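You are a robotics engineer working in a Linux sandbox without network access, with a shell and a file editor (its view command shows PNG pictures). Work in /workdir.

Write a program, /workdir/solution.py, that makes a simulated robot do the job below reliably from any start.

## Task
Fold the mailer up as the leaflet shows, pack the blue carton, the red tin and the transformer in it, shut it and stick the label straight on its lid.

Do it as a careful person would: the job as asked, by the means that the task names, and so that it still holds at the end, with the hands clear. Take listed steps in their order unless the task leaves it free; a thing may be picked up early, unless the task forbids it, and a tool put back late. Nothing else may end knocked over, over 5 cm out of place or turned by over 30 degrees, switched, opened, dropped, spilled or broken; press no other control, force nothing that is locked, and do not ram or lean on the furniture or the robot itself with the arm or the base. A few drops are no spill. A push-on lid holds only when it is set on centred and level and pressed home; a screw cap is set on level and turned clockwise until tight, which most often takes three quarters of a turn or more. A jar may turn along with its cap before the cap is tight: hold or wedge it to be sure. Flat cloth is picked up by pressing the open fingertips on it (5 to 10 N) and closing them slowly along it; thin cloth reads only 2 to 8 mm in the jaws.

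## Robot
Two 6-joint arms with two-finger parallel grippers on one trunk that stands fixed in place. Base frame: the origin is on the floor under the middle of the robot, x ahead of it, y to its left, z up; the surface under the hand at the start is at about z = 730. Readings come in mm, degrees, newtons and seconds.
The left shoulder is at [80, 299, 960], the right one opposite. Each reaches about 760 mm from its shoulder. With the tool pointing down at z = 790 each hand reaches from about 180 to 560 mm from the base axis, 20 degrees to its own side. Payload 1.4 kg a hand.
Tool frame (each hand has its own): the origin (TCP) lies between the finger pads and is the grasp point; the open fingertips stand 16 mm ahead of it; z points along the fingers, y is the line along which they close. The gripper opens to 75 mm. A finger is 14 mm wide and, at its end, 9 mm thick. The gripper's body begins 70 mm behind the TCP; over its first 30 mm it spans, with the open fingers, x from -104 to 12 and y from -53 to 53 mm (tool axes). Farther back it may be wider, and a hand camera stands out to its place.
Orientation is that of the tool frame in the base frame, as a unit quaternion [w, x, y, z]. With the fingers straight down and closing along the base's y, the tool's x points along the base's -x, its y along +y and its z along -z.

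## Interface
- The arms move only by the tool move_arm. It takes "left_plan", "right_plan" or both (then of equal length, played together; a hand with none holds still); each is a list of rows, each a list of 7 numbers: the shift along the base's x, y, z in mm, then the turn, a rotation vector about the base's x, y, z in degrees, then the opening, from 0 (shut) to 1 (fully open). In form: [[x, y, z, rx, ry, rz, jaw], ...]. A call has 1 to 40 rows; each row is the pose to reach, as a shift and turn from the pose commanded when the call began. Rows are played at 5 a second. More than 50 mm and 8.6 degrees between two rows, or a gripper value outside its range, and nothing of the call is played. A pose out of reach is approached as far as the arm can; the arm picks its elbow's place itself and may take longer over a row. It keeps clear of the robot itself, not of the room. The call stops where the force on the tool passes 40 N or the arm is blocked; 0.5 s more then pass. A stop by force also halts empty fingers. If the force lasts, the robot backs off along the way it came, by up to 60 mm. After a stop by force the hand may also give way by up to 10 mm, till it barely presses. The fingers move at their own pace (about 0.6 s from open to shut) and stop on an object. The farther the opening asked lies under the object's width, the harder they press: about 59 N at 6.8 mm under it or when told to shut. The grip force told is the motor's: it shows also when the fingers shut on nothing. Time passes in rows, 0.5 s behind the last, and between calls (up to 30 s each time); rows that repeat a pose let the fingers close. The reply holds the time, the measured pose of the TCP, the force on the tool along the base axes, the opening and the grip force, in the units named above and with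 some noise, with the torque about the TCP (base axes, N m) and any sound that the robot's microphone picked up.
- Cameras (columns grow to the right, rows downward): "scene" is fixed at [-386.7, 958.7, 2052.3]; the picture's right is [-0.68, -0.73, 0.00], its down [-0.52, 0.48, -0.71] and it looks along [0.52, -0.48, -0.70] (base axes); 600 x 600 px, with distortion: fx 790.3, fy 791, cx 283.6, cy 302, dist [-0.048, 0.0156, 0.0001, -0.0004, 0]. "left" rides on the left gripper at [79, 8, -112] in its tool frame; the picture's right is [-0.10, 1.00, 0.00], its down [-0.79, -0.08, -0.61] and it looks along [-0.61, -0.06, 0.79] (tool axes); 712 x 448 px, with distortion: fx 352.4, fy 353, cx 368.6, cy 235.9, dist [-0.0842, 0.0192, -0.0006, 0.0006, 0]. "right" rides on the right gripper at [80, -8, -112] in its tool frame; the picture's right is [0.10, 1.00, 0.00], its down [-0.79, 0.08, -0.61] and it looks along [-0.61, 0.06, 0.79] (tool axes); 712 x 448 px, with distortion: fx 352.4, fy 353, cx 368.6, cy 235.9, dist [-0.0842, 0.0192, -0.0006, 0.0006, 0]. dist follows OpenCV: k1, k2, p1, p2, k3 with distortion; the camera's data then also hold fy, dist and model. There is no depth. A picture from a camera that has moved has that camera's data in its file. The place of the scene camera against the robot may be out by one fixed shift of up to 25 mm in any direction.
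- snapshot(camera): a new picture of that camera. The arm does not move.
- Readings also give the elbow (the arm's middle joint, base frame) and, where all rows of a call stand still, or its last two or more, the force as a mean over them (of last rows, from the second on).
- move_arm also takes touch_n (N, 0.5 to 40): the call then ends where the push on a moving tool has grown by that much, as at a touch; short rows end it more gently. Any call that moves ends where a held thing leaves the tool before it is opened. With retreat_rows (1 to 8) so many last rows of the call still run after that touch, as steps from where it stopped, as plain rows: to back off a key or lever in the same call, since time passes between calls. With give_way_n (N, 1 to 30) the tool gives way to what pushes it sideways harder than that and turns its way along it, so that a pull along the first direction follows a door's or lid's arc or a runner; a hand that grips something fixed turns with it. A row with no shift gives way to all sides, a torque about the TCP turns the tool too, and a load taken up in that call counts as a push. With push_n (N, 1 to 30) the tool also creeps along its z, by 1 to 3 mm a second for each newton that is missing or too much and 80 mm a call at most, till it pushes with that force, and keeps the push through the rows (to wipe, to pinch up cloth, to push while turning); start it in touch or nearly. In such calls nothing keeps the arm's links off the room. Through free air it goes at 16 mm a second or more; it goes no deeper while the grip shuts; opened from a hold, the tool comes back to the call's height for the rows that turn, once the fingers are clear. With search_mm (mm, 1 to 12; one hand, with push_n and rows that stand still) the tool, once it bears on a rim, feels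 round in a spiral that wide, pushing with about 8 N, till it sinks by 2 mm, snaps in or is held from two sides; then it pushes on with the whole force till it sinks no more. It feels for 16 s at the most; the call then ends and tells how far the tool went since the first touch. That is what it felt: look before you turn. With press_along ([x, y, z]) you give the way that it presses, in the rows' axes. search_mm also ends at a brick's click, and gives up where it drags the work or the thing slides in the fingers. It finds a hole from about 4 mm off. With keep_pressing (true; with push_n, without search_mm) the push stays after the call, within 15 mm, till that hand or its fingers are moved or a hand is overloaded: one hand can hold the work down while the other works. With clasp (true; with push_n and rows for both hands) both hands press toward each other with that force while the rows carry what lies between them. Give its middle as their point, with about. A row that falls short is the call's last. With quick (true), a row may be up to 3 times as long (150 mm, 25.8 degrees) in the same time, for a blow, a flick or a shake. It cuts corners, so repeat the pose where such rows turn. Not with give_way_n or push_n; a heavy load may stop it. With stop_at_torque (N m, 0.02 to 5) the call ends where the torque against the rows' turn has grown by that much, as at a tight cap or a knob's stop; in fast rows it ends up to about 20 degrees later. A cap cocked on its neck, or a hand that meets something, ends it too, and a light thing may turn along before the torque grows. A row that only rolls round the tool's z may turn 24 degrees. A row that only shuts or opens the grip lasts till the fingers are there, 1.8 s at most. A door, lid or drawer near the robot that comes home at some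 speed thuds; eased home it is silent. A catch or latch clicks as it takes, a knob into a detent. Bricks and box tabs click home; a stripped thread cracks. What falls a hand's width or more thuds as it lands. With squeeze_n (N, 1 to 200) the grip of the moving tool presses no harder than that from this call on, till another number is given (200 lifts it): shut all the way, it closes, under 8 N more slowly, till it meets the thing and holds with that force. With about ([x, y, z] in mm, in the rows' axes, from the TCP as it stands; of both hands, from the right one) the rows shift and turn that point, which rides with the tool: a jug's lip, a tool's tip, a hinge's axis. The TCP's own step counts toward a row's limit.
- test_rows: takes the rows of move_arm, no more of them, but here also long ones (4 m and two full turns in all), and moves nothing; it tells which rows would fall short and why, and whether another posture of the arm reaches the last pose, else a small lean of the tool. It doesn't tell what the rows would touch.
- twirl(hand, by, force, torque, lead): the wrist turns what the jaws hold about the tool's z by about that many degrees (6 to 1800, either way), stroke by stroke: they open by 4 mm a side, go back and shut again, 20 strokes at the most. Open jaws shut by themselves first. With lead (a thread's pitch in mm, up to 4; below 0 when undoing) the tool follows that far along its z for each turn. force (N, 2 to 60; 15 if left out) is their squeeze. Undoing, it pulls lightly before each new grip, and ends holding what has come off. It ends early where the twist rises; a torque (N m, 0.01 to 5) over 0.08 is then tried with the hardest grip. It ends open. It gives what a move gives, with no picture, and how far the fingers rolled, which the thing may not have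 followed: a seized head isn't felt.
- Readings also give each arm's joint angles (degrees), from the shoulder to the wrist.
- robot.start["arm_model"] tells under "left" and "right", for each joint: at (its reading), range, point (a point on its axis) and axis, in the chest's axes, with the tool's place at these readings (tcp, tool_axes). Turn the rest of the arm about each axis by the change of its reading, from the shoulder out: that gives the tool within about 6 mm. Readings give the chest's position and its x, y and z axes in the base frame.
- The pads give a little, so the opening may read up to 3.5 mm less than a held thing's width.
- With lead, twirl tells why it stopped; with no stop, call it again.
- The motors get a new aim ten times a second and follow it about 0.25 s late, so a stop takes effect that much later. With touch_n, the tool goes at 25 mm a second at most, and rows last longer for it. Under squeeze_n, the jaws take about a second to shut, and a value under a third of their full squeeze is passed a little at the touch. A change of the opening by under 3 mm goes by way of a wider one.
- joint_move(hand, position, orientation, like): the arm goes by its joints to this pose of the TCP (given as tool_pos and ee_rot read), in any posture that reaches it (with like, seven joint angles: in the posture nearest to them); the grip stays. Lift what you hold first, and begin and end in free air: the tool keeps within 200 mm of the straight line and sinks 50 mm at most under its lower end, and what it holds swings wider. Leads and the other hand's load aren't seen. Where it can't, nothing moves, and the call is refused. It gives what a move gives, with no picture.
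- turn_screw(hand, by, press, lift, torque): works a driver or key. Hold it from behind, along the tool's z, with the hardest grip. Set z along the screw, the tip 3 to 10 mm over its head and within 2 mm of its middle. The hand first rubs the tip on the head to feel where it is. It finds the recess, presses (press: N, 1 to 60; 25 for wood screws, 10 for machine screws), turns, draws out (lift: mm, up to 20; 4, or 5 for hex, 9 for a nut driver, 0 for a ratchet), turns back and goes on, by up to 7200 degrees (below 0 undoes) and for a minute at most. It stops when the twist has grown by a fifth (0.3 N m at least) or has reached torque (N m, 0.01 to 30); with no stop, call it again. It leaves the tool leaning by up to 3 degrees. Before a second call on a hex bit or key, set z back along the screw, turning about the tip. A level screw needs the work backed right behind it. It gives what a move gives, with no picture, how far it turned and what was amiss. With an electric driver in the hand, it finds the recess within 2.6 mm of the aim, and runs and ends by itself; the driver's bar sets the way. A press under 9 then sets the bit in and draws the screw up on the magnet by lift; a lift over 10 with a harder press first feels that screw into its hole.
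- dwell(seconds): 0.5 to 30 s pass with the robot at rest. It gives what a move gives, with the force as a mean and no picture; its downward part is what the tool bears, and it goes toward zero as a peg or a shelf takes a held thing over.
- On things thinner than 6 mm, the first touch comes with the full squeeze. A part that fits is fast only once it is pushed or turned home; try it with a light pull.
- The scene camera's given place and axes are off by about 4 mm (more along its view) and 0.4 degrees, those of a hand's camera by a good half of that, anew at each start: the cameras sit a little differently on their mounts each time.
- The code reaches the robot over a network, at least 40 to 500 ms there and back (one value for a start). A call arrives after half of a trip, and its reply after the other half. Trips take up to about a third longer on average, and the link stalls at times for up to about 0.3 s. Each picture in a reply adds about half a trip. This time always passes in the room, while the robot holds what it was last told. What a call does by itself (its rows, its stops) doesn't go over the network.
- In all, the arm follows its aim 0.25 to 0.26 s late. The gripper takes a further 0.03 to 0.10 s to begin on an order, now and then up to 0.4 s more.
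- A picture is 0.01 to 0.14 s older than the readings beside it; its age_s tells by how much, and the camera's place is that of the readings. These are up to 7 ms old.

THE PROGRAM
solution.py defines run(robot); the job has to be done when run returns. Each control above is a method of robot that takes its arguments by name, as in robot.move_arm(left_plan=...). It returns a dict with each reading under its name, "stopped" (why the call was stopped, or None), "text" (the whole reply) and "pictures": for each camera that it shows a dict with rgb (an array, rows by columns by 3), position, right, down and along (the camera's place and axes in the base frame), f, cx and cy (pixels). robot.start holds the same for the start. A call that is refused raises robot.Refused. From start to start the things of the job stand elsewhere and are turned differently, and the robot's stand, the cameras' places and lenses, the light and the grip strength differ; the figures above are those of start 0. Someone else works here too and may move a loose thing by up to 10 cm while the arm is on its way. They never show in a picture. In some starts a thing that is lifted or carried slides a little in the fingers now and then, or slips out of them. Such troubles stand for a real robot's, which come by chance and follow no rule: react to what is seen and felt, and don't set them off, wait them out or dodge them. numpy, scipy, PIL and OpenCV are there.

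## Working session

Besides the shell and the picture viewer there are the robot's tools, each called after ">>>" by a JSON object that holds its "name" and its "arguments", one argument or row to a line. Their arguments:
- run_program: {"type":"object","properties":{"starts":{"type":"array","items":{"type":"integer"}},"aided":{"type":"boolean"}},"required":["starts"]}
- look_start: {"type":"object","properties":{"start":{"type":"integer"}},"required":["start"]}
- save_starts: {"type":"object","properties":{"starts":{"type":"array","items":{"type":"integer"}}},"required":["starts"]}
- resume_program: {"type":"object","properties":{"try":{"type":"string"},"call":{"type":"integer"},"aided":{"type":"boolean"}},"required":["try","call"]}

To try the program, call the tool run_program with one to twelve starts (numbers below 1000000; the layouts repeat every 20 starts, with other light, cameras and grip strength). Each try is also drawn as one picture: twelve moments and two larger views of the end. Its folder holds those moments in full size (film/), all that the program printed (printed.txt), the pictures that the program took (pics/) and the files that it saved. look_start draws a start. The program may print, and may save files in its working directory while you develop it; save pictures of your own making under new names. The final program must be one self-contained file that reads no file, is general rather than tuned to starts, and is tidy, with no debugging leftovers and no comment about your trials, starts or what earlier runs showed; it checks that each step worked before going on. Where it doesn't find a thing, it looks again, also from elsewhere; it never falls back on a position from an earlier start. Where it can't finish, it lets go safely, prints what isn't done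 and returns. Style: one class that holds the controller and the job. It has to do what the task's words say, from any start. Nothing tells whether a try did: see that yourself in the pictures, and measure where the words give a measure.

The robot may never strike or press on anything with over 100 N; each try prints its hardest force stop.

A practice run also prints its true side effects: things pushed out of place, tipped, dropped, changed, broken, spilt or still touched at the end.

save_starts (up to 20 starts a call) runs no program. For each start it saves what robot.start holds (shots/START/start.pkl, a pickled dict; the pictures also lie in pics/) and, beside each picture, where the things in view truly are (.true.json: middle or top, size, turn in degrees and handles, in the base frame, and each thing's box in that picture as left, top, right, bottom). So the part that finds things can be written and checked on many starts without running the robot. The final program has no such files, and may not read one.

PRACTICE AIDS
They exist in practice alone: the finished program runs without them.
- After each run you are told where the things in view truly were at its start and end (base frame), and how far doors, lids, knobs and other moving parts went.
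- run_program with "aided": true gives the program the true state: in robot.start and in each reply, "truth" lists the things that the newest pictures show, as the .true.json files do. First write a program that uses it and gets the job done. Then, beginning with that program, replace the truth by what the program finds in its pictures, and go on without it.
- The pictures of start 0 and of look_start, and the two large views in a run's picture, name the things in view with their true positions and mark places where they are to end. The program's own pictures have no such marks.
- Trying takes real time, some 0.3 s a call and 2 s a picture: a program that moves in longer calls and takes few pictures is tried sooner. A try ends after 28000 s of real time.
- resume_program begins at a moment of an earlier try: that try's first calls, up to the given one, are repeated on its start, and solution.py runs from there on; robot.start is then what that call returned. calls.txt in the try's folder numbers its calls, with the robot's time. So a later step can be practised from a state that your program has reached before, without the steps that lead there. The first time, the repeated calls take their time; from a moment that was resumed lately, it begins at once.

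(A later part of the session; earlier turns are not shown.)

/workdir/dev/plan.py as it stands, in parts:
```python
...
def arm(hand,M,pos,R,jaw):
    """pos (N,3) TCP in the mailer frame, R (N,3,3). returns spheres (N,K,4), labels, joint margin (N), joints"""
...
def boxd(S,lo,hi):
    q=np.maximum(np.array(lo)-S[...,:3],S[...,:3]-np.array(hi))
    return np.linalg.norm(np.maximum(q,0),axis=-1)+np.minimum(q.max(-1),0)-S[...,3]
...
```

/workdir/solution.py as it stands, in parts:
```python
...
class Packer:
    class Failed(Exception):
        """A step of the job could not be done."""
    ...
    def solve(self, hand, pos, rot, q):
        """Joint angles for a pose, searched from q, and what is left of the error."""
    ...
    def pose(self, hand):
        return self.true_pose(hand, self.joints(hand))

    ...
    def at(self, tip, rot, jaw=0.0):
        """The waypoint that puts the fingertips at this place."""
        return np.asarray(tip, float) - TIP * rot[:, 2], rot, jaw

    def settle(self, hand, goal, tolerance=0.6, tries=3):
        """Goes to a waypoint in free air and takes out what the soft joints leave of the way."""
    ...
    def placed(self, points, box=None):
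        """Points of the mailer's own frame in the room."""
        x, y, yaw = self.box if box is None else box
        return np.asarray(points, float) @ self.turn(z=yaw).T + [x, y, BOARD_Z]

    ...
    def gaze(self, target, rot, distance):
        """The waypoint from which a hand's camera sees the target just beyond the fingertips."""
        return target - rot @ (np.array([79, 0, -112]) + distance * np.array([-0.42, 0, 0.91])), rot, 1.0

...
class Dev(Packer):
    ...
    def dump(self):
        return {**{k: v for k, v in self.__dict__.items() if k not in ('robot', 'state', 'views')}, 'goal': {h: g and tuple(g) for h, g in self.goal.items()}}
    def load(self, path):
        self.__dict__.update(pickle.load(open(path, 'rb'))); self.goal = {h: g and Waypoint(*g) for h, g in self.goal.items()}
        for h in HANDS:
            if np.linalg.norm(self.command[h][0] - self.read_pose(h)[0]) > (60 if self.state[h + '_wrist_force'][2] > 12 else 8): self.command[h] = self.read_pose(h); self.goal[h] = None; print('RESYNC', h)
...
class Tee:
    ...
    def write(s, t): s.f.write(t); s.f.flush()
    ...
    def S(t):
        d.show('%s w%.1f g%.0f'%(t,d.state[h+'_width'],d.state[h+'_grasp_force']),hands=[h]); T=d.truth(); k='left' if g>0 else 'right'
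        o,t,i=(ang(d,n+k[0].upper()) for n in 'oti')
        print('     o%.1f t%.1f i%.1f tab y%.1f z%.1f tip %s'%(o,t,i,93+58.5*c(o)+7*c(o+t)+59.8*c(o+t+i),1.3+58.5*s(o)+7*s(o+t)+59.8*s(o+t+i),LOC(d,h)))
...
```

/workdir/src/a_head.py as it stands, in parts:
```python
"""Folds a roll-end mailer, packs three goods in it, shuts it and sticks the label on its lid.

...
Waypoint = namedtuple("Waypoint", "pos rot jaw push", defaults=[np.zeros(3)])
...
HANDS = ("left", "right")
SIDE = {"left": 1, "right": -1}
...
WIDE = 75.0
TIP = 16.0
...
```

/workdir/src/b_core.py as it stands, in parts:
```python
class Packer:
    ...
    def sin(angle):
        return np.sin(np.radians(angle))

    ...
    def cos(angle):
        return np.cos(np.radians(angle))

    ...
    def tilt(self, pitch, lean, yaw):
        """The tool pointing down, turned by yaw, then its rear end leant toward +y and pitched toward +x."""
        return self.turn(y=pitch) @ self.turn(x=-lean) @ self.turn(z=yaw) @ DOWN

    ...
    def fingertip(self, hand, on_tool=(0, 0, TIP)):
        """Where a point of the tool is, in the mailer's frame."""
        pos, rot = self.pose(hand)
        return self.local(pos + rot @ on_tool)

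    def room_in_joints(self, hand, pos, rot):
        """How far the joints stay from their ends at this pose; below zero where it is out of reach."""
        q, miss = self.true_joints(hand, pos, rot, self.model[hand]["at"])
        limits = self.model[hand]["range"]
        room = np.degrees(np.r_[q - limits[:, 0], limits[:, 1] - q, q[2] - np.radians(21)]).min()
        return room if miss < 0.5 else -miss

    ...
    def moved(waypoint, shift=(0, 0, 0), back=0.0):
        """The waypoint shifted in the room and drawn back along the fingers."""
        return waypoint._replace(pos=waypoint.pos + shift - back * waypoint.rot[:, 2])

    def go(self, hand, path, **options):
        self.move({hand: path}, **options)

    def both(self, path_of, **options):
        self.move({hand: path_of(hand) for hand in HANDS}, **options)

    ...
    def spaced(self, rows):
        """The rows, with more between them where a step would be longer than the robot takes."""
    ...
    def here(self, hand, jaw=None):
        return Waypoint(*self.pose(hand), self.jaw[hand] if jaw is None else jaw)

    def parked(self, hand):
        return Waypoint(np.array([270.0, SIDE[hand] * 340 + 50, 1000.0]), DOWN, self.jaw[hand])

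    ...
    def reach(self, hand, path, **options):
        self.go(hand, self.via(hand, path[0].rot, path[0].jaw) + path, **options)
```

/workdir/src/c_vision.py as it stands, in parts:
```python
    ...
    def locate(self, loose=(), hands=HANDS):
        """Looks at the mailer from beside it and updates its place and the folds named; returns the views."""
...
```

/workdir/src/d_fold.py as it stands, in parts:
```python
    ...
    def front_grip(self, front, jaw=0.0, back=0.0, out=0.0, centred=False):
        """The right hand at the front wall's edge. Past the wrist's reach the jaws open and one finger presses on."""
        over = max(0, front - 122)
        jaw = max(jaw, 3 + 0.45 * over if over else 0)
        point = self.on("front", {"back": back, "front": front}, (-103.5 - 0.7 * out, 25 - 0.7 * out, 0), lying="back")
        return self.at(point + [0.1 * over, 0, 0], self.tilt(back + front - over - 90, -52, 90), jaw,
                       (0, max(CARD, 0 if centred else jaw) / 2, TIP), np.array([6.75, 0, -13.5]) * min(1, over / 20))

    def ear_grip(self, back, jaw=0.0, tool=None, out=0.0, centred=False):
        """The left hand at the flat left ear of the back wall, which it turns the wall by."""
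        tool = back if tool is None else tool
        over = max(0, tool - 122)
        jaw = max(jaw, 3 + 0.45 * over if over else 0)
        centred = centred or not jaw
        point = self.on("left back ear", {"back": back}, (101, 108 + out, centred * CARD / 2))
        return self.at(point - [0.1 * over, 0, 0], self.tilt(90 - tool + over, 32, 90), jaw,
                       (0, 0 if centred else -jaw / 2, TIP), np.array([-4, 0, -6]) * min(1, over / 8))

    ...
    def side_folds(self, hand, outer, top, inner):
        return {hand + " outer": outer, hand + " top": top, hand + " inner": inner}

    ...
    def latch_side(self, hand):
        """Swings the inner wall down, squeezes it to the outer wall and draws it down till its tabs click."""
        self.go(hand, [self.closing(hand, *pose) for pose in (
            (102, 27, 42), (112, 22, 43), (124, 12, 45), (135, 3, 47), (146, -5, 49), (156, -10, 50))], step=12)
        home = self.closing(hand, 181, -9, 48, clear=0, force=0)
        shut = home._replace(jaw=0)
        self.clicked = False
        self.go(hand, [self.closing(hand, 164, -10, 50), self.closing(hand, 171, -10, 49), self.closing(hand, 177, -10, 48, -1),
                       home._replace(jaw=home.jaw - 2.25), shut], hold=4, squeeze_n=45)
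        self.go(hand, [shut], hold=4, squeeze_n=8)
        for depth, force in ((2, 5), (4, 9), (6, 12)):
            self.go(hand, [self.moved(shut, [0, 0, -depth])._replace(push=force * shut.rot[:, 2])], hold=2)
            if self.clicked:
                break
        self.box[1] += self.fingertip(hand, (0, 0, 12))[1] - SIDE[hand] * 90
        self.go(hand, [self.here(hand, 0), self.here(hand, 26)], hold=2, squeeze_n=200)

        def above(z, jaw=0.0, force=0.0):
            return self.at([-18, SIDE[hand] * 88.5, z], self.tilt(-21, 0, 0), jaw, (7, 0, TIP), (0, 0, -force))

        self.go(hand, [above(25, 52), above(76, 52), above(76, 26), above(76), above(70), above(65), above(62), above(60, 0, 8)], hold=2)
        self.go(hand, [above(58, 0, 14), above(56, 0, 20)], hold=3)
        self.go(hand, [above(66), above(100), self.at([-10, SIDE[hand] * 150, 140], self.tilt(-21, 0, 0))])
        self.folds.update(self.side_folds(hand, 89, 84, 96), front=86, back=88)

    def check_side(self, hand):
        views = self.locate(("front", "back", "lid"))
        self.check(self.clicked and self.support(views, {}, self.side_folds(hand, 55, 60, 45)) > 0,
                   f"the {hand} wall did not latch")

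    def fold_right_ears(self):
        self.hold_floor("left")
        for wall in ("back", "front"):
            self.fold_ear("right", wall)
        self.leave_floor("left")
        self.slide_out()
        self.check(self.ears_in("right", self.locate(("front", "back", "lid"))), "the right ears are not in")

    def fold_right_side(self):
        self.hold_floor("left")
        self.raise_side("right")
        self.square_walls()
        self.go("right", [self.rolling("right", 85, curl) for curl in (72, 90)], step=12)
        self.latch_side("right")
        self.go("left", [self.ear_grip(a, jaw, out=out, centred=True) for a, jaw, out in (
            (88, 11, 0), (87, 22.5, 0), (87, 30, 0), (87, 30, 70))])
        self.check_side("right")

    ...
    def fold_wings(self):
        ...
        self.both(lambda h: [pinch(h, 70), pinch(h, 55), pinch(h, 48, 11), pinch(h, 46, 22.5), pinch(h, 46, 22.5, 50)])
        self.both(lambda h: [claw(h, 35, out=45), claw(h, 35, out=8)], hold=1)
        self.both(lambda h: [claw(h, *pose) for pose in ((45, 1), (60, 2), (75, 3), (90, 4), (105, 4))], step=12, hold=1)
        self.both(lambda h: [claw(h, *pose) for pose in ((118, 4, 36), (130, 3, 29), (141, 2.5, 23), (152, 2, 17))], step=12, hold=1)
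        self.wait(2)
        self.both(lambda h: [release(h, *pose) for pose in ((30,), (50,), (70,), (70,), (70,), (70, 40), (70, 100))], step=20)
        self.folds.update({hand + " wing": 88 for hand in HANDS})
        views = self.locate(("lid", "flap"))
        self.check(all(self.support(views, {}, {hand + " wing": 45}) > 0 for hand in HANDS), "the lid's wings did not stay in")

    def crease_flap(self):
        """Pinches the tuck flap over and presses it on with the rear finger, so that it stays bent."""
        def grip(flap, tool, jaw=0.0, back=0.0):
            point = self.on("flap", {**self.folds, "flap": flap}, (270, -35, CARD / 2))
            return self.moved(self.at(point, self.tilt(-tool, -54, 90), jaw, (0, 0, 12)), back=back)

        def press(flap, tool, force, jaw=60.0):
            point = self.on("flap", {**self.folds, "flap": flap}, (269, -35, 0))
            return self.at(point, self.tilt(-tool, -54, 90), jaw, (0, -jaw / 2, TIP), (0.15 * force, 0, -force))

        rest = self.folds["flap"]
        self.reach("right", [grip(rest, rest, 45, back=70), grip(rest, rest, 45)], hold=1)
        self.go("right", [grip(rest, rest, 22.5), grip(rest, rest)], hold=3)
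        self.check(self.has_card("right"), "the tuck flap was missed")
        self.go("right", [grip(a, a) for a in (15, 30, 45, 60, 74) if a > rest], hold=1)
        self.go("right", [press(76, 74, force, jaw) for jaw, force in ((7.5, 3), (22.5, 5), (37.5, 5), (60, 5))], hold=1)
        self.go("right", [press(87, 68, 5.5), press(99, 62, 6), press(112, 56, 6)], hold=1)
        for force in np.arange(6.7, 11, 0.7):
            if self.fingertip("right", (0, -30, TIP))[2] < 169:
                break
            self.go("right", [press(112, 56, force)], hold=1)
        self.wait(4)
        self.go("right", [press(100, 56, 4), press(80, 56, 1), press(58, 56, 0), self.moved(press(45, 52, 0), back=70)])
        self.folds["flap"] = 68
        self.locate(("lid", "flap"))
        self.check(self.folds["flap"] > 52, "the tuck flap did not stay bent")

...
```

```bash
cd /workdir; python3 - <<'E'
p='/workdir/src/d_fold.py'; s=open(p).read()
a=s.index('        self.box[1] += self.fingertip(hand, (0, 0, 12))'); b=s.index('    def fold_right_ears')
s=s[:a]+'''        self.go(hand, [self.here(hand, 0), self.here(hand, 26)], hold=2, squeeze_n=200)
        free = self.here(hand, 52)._replace(rot=self.turn(z=self.box[2]) @ self.tilt(-21, 0, 0))
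        self.go(hand, [self.moved(free, [-5, 0, z]) for z in (8, 70, 110)])
        self.folds.update(self.side_folds(hand, 89, 82, 98), front=86, back=88)

    def seat_side(self, hand):
        """Checks that a rolled wall stands, and presses its top down level."""
        def above(z, force=0.0):
            return self.at([-18, SIDE[hand] * 88.5, z], self.tilt(-21, 0, 0), 0, (7, 0, TIP), (0, 0, -force))

        views = self.locate(("front", "back", "lid"))
        self.check(self.support(views, {}, self.side_folds(hand, 55, 60, 45)) > 0, f"the {hand} wall did not latch")
        self.reach(hand, [above(130), above(80)])
        lag = self.settle(hand, above(68), tries=2) * [1, 1, 0]
        self.go(hand, [self.moved(above(z, force), lag) for z, force in ((65, 0), (62, 0), (60, 8), (58, 14), (56, 20))], hold=4)
        self.go(hand, [above(66), above(110)])
        self.check(self.clicked, f"the tabs of the {hand} wall did not click")
        self.folds.update(self.side_folds(hand, 89.5, 87, 93))

'''+s[b:]
s=s.replace('self.check_side(','self.seat_side(')
open(p,'w').write(s)
E
cat > src/e_pack.py <<'E'
    # ---- the goods

    def find_good(self, name):
        raise self.Failed("no vision yet")

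    def pack(self, name):
        spot, pitch, offset, slide = GOODS[name]
        centre, yaw = self.find_good(name)
        yaw = (yaw + 25) % 90 - 25 if name != "red tin" else 10
        rot = self.tilt(-pitch, 0, 0)

        def pick(z, jaw):
            turn = self.turn(z=yaw)
            return Waypoint(centre + turn @ [-offset, 0, z] - turn @ rot @ [0, 0, 13], turn @ rot, jaw)

        def put(x, y, z, jaw=0.0):
            return self.at([x - offset, y, z], rot, jaw, (0, 0, 13))

        self.reach("left", [put(-20, 230, 130, WIDE), pick(90, WIDE), pick(30, WIDE), pick(0, WIDE)], hold=1)
        self.go("left", [pick(0, 0)], hold=4, squeeze_n=25)
        width, (x, y) = self.width("left"), spot
        self.check(width > 25, f"the {name} was missed")
        self.go("left", [pick(40, 0), pick(100, 0), put(-20, 230, 125), put(min(x, -5) - 10, y, 115), put(x - slide - 4 * (x > 0), y, 85),
                         put(x - slide, y, 45), put(x - slide, y, 25), put(x - slide, y, 16), put(x, y, 14)], hold=1)
        jaw = width + 5.5
        self.go("left", [put(x, y, 14, jaw), put(x, y, 14, jaw), put(x - 4, y, 30, jaw), put(x - 15, 0.8 * y, 90, jaw),
                         put(-20, 100, 125, jaw)], squeeze_n=200)

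    def pack_goods(self):
        for name in GOODS:
            self.pack(name)
        self.locate(("lid", "flap"))

    # ---- the label

    def find_label(self):
        raise self.Failed("no vision yet")

    def take_label(self):
        edge, yaw = self.find_label()
        turn = self.turn(z=yaw)
        rot = turn @ self.tilt(-60, 0, 90)

        def grip(ahead, up, jaw=0.0):
            return Waypoint(edge + turn @ [ahead, 0, up] - TIP * rot[:, 2], rot, jaw)

        self.reach("right", [grip(-40, 90, 30), grip(-30, 20, 30)])
        lag = self.settle("right", grip(11, 0, 30))
        self.go("right", [self.moved(grip(11, 0, jaw), lag) for jaw in (15, 0)], hold=4)
        self.go("right", [grip(9, 10), grip(4, 25), grip(-5, 50), grip(-20, 80)], step=8)

    def lay_label(self):
        """Sets the label's far end on the lid and bends the rest down after it."""
        def grip(x, z, jaw=0.0):
            return self.at([x, LABEL_AT[1], z], self.tilt(-50, 0, 90), jaw)

        along, path = (np.arange(50) + 0.5) / 50, []
        for slope, loose in ((46, 79), (36, 79), (26, 79), (16, 79), (8, 79), (0, 79), (0, 50), (0, 32)):
            bend = slope + (40 - slope) * along ** 2
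            path.append((LABEL_AT[0] - 34 + loose * (1 - self.cos(bend).mean()), 61.5 + loose * self.sin(bend).mean()))
        self.go("right", [grip(-20, 150)])
        lag = self.settle("right", grip(path[0][0], path[0][1] + 6))
        x, z = path[-1]
        self.go("right", [self.moved(grip(*p), lag) for p in path], step=5, hold=1)
        self.go("right", [self.moved(grip(x, z + 2, 7.5), lag), self.moved(grip(x, z + 5, 15), lag)], hold=2)
        self.go("right", [grip(x - 8, z + 5, 15), grip(x - 20, z + 8, 15), grip(x - 22, z + 30, 15)], step=5)
        self.go("right", [grip(-40, 140, 15)])

    def rub_label(self):
        """Rubs the label down in strokes along it, from its middle line outward."""
        def tip(x, y, z, force=0.0):
            return self.at([LABEL_AT[0] + x, LABEL_AT[1] + y, z], self.tilt(-12, 0, 90), 0, (0, 3, TIP), (0, 0, -force))

        for y in (0, 14, -14, 28, -28):
            self.go("right", [tip(38, y, 72), tip(38, y, 63), tip(38, y, 59.5, 5)], hold=1)
            self.go("right", [tip(-44, y, 59.5, 5), tip(-44, y, 72)], step=14)

    def stick_label(self):
        self.take_label()
        self.lay_label()
        self.rub_label()
        self.locate()

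    # ---- the job

    def steps(self):
        return [("finding the mailer", self.calibrate), ("the front wall", self.raise_front), ("the back wall", self.raise_back),
                ("the right ears", self.fold_right_ears), ("the right wall", self.fold_right_side),
                ("the left wall", self.fold_left_side), ("packing the goods", self.pack_goods),
                ("the lid's wings", self.fold_wings), ("the tuck flap", self.crease_flap),
                ("shutting the lid", self.shut_lid), ("the label", self.stick_label)]

    def withdraw(self):
        """Lets go and takes both hands up and away."""
        for hand in HANDS:
            for path in ([self.here(hand, max(30, self.width(hand)))] * 3,
                         [self.moved(self.here(hand, max(30, self.width(hand))), [0, 0, 60], back=50)], [self.parked(hand)]):
                try:
                    self.go(hand, path, squeeze_n=200)
                except (self.Failed, self.robot.Refused):
                    pass

    def work(self):
        steps = self.steps()
        for k, (name, step) in enumerate(steps):
            try:
                step()
            except (self.Failed, self.robot.Refused) as reason:
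                print(f"Stopped: {reason}. Not done: {', '.join(name for name, _ in steps[k:])}.")
                self.withdraw()
                return
        self.both(lambda hand: [self.parked(hand)])
        print("The mailer is folded, packed, shut and labelled.")


def run(robot):
    Packer(robot).work()
E
cat >> src/a_head.py <<'E'
GOODS = {"blue carton": ((22, 32), 35, 8, 0), "red tin": ((24, -34), 39, 0, 0), "transformer": ((-26, -30), 21, 0, 4)}
LABEL_AT = (2, -18)

E
cat > dev/wrap.py <<'E'

# ======== development wrapper
import pickle, os, sys, time, traceback
np.set_printoptions(precision=1, suppress=True, linewidth=170)
SHORT = {'front wall':'F','back wall':'B','lid':'lid','tuck flap':'flap','left lid wing':'wL','right lid wing':'wR',
 'left front ear':'eFL','right front ear':'eFR','left back ear':'eBL','right back ear':'eBR',
 'left outer wall':'oL','left wall top':'tL','left inner wall':'iL','right outer wall':'oR','right wall top':'tR','right inner wall':'iR'}
SHORT = {'mailer '+k:v for k,v in SHORT.items()}
class Count:
    def __init__(s, r): s.r = r; s.n = 0; s.start = r.start; s.Refused = r.Refused; s.T={}; s.now={}; s.note(r.start)
    def note(s,r):
        s.now={t['name']:t for t in r.get('truth',[])}; s.T.update(s.now)
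    def __getattr__(s, k):
        f = getattr(s.r, k)
        def g(**kw):
            s.n += 1
            r = f(**kw); s.note(r)
            if k != 'snapshot':
                extra = [l for l in r['text'].split('\n') if l and not l.startswith(('clock', 'left_', 'right_', 'chest', 'left joints', 'right joints', 'stops so far')) and 'stops so far' not in l]
                if extra: log('   ! #%d' % s.n, ' | '.join(extra).replace('hand out of reach, approached as far as the arm can','SHORT').replace('; the commanded pose is now the measured one','')[:220])
            return r
        return g
LOG=[None]
def log(*a):
    if LOG[0] is None: LOG[0]=open('log.txt','w')
    print(*a,file=LOG[0],flush=True)
def caller():
    f=sys._getframe(2)
    while f.f_code.co_name in('go','both','reach','move','settle','<lambda>','wait','look','<listcomp>'): f=f.f_back
    return '%s:%d'%(f.f_code.co_name,f.f_lineno-f.f_code.co_firstlineno)
class Dev(Packer):
    def __init__(s,robot,path=None):
        super().__init__(Count(robot)); s.seen={}; s.offs=np.zeros(3); s.lastm=None; s.k=0
        if path:
            s.__dict__.update(pickle.load(open(path,'rb'))); s.robot.n=s.ncalls; s.robot.T={**s.T,**s.robot.T}
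            s.goal={h:g and Waypoint(*g) for h,g in s.goal.items()}
    def save(s):
        s.wait(.5); s.ncalls=s.robot.n; s.T=s.robot.T
        D={k:v for k,v in s.__dict__.items() if k not in('robot','state','marks')}; D['goal']={h:g and tuple(g) for h,g in s.goal.items()}
        pickle.dump(D,open('step%d.pkl'%s.k,'wb'))
    def true_box(s):
        m=s.robot.T.get('mailer'); return np.array([*m['centre'][:2],m['yaw']+90.])+s.offs if m else None
    def status(s,tag,hands=()):
        T=s.robot.now; t='#%d %s'%(s.robot.n,tag)
        if 'mailer' in T:
            m=(*np.array(T['mailer']['centre']).astype(int).tolist(),T['mailer']['yaw']+90,T['mailer']['tilt'])
            if m!=s.lastm: t+=' M(%d,%d,%d) y%g t%g'%m
            s.lastm=m
        for k,v in SHORT.items():
            if k in T and abs(T[k]['now']-s.seen.get(v,0))>=.9: s.seen[v]=T[k]['now']; t+=' %s=%.3g'%(v,T[k]['now'])
        for k in (*GOODS,'label'):
            if k in T:
                c=(*np.array(T[k]['centre']).astype(int).tolist(),T[k]['yaw'],T[k]['tilt'])
                if k in s.seen and np.abs(np.subtract(c,s.seen[k])).max()>1: t+=' %s(%d,%d,%d y%d t%d)'%(k[:4],*c)
                s.seen[k]=c
        for h in hands:
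            g=s.goal[h]; p,R=s.pose(h); e=(g.pos+16*g.rot[:,2]-p-16*R[:,2])@s.turn(z=s.box[2]) if g else np.zeros(3)
            t+=' %s e(%.0f,%.0f,%.0f) F(%.0f,%.0f,%.0f) w%.1f'%(h[0],*e,*s.state[h+'_wrist_force'],s.width(h))
        log(t)
    def move(s,paths,**o):
        c=caller()
        try: super().move(paths,**o)
        finally:
            if c[:5]!='study': s.status(c,paths)
    def wait(s,seconds):
        c=caller(); super().wait(seconds)
        if seconds>.5: s.status(c)
    def look(s,cam):
        c=caller(); v=super().look(cam)
        if c[:5]!='study' or getattr(s,'keep_all',0):
            D={k:x for k,x in v.items() if k not in('redness','warmth','card')}; D['rgb']=v['rgb'].astype(np.uint8)
            D.update(truth=s.robot.now,T=dict(s.robot.T),box=s.box,folds=dict(s.folds),offs=s.offs,caller=c,home=s.home)
            os.makedirs('views',exist_ok=True); pickle.dump(D,open('views/%03d_%s.pkl'%(s.robot.n,cam),'wb'))
            s.status('look '+cam)
        return v
    def fit_arms(s,views):
        r=super().fit_arms(views)
        if len(views)>12: log('  fit',len(views),r,s.error['left'][18:],s.error['right'][18:])
        return r
    def calibrate(s):
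        super().calibrate(); t=s.true_box()
        if t is not None: s.offs=s.box-t; log('  calibrated',s.box,'offs',s.offs)
    def fit_mailer(s,views,box,loose):
        b,f,n=super().fit_mailer(views,box,loose); t=s.true_box()
        log('  located',b,'err',None if t is None else b-t,'n',n,' '.join('%s %.0f'%(k,f[k]) for k in loose))
        return b,f,n
    def support(s,views,folds,rather_than):
        v=super().support(views,folds,rather_than); log('  support %.2f against'%v,rather_than); return v
    def work(s,last=99):
        steps=s.steps()
        while s.k<min(last,len(steps)):
            log('== step',s.k,steps[s.k][0],'call',s.robot.n,'clock %.0f'%s.state['clock'],'real %.0f'%(time.time()-T0))
            steps[s.k][1](); s.k+=1; s.save()
        if s.k==len(steps): s.both(lambda h:[s.parked(h)]); log('DONE clock',s.state['clock'])
T0=time.time()
def run(robot):
    try: main(robot)
    except Exception as e:
        log('FAILED',repr(e),' < '.join('%s:%d'%(f.name,f.lineno) for f in traceback.extract_tb(e.__traceback__)[::-1][:6]))
        if not isinstance(e,Packer.Failed): log(traceback.format_exc()[-600:])
        for c in('scene',*HANDS): robot.snapshot(camera=c)
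    log('real %.0f s'%(time.time()-T0))
E
cat > dev/truthy.py <<'E'
class Truthy(Dev):
    def find_good(s,name):
        t=s.robot.T[name]; return np.array(t['centre'])+[*s.offs[:2],0],t['yaw']
    def find_label(s):
        t=s.robot.T['label']; y=t['yaw']+90; return np.array(t['centre'])+[*s.offs[:2],0]+s.turn(z=y)@[-45,0,0],y
E
cat > dev/mk.sh <<'E'
#!/bin/bash
# mk.sh [experiment files]: builds solution.py from src/ (+ dev wrapper when files are given)
cd /workdir; cat src/[a-e]_*.py > dev/packer.py
if [ $# -gt 0 ]; then cat dev/packer.py dev/wrap.py "$@" > solution.py; else cp dev/packer.py solution.py; fi; python3 -m py_compile solution.py
E
chmod +x dev/mk.sh
cat > dev/x_data.py <<'E'
def main(robot):
    d=Dev(robot); d.work(1)
    for p,pitch,yaw,dist in (((120,260),-10,0,300),((250,280),-25,-10,270),((250,170),-25,20,270),((60,300),0,-20,240)):
        for more in (0,10,20,30):
            g=d.gaze(d.placed([*p,0]),d.turn(z=yaw)@d.tilt(pitch-more,0,0),dist)
            if d.room_in_joints('left',g.pos,g.rot)>3: break
        log(p,more); d.go('left',[g],hold=1); d.look('left')
    d.go('left',[d.parked('left')])
    for pitch,yaw,dist in ((0,0,260),(-10,30,200),(-20,60,200)):
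        g=d.gaze(d.placed([168,-275,75]),d.turn(z=yaw)@d.tilt(pitch,0,0),dist); log(d.room_in_joints('right',g.pos,g.rot))
        if d.room_in_joints('right',g.pos,g.rot)>3: d.go('right',[g],hold=1); d.look('right')
    d.locate()
E
dev/mk.sh dev/x_data.py; cat > dev/dry.py <<'E'
"""dry run: a perfect robot, checks reach and clearances of all rows"""
import sys,pickle,json,glob; sys.path.insert(0,'/workdir/dev')
from packer import *
import packer
np.set_printoptions(precision=1,suppress=True,linewidth=170)
class Fake:
    Refused=KeyError
    def __init__(s,n): s.start=pickle.load(open(f'/workdir/shots/{n}/start.pkl','rb'))
class Dry(Packer):
    def __init__(s,n):
        super().__init__(Fake(n)); s.T={}
        for f in glob.glob(f'/workdir/shots/{n}/pics/*.true.json'):
            for t in json.load(open(f))['things']: s.T[t['name']]=t
        m=s.T['mailer']; s.box=np.array([*m['centre'][:2],m['yaw']+90.]); s.home=s.box.copy(); s.state=dict(s.state); s.rows=[]; s.t=0
        s.q={h:Packer.joints(s,h) for h in HANDS}
    def joints(s,h): return s.q[h]
    def calibrate(s): s.both(lambda h:[s.parked(h)])
    def check(s,*a): pass
    def wait(s,t): s.t+=t
    def look(s,c): return None
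    def support(s,*a): return 1
    def fit_mailer(s,v,b,l): return s.box,s.folds,999
    def follow(s,h): pass
    def hold_down(s,h,*a,**k): s.state[h+'_wrist_force']=[0,0,22]; super().hold_down(h,*a,**k)
    def feel_board(s,h,f,o): s.go(h,[f(0)]); return 0
    def width(s,h): return 45
    def braced(s,h,q,push): return q
    def true_joints(s,h,pos,rot,q):
        q,m=super().true_joints(h,pos,rot,q); s.miss=max(getattr(s,'miss',0),m); return q,m
    def move(s,*a,**k): s.miss=0; super().move(*a,**k)
    def find_good(s,name): t=s.T[name]; return np.array(t['centre']),t['yaw']
    def find_label(s): t=s.T['label']; y=t['yaw']+90; return np.array(t['centre'])+s.turn(z=y)@[-45,0,0],y
    def play(s,rows,**o):
        f=sys._getframe(2)
        while f.f_code.co_name in('go','both','reach','move','settle','<lambda>'): f=f.f_back
        tag='%s:%d'%(f.f_code.co_name,f.f_lineno-f.f_code.co_firstlineno)
        rows=s.spaced(rows); s.t+=.2*len(rows)+.7
        for r in rows:
            for h,w in r.items(): s.command[h]=w[:2]; s.jaw[h]=w.jaw; s.q[h]=s.solve(h,w.pos,w.rot,s.q[h])[0]
            s.rows.append((tag,list(r),{h:(*s.command[h],s.jaw[h]) for h in HANDS},s.box.copy(),dict(s.folds),s.miss,{h:s.q[h] for h in HANDS}))
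import plan
def audit(d,lim=dict(joint=3,shelf=10,feeder=3,bench=3,leaflet=5,arm=8,miss=-3,board=2)):
    M=d.home[:2]; o=np.array([*M,741.]); S={}; out={}; rows=d.rows
    for h in HANDS:
        pos=np.array([r[2][h][0] for r in rows])-o; R=np.array([r[2][h][1] for r in rows])
        s_,L,m,J=plan.arm(h,M,pos,R,.3); S[h]=s_; tip=np.char.startswith(L,'tip')|np.char.startswith(L,'fin')
        q=np.array([r[6][h] for r in rows]); lm=d.model[h]['range']
        out[h]=dict(joint=np.degrees(np.minimum(q-lm[:,0],lm[:,1]-q)).min(1),shelf=plan.boxd(s_,[-500,-900,49],[165-M[0],900,134]).min(1)+5,
          feeder=plan.boxd(s_[:,~tip],[146,-335,0],[266,-215,75]).min(1),bench=np.minimum(plan.boxd(s_,[-500,378,-50],[325,900,138]),plan.boxd(s_,[-400,490,0],[300,900,450])).min(1),
          leaflet=np.where(s_[...,1]<130,(300-s_[...,0])*plan.c(35)+(s_[...,2]+11)*plan.s(35)-s_[...,3],99).min(1),board=(s_[...,2]-s_[...,3])[:,~tip].min(1),miss=-np.array([r[5] for r in rows]))
    A,B=S['left'],S['right']; out['left']['arm']=out['right']['arm']=np.array([(np.linalg.norm(a[:,None,:3]-b[None,:,:3],axis=2)-a[:,None,3]-b[None,:,3]).min()-10 for a,b in zip(A,B)])
    bad={}
    for i,r in enumerate(rows):
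        for h in r[1]:
            for k,v in out[h].items():
                if v[i]<lim[k]: bad[r[0],h[0],k]=min(bad.get((r[0],h[0],k),99),v[i])
    return bad
def one(n):
    d=Dry(n)
    for name,st in d.steps():
        try: st()
        except Packer.Failed as e: print(n,name,e)
    return n,d.t,audit(d)
if __name__=='__main__':
    from multiprocessing import Pool
    res=Pool(2).map(one,[int(a) for a in sys.argv[1:]] or range(20)); allb={}
    for n,t,bad in res:
        for k,v in bad.items(): allb.setdefault(k,[]).append('%d:%.0f'%(n,v))
    print('sim time',res[0][1])
    for k,v in allb.items(): print(*k,' '.join(v))
E
time python3 dev/dry.py 9 6 5 3 0 18
```

```text
5 the label the right hand cannot reach [392. 161. 829.]
0 packing the goods the left hand cannot reach [538. 338. 869.]
0 the label the right hand cannot reach [417. 156. 829.]
18 packing the goods the left hand cannot reach [659. 209. 857.]
sim time 488.29999999999995
fold_ear:17 r arm 9:8 6:8 5:8 3:8 0:8 18:8
fold_ear:15 r shelf 9:4 6:-3 5:4
feel_board:0 r shelf 6:8
lift_floor:15 r shelf 6:8
lift_floor:16 r shelf 6:6
lift_floor:17 r shelf 6:8
pack:13 l bench 6:-8 5:-15 3:-7 18:-24
pack:14 l bench 6:-8 5:-15 3:-7 18:-24
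pack:17 l bench 6:-8 5:-3 3:2 18:-18
raise_front:4 l miss 5:-9 3:-18 0:-28 18:-21
raise_front:4 l joint 5:2 3:2 0:2 18:2
raise_back:13 l bench 5:3
locate:4 l miss 5:-4 0:-4
locate:4 r miss 5:-4 0:-4
locate:4 l joint 5:1 0:2
fold_wings:20 l joint 5:2 0:2
fold_wings:20 l miss 5:-6 0:-9
fold_wings:20 r miss 5:-6 0:-9
fold_wings:25 l joint 5:2 0:2
fold_wings:29 l miss 5:-7 0:-7
fold_wings:29 r miss 5:-7 0:-7
fold_wings:29 l joint 5:2 0:2
rub_label:6 r miss 5:-36 3:-13 18:-21
rub_label:7 r miss 5:-28 3:-25 18:-11
raise_back:2 l joint 3:2 0:1 18:2
raise_back:2 l miss 3:-6 0:-13 18:-8
fold_ear:15 r miss 3:-5 18:-4
fold_ear:15 r joint 3:1 18:1
rub_label:7 r arm 3:-5
rub_label:7 r joint 3:2
fold_ear:15 l joint 0:2 18:2
pack:13 l miss 0:-10
calibrate:0 l joint 18:3
calibrate:0 l bench 18:-17
real	0m55.755s
user	1m42.704s
sys	0m1.001s
```

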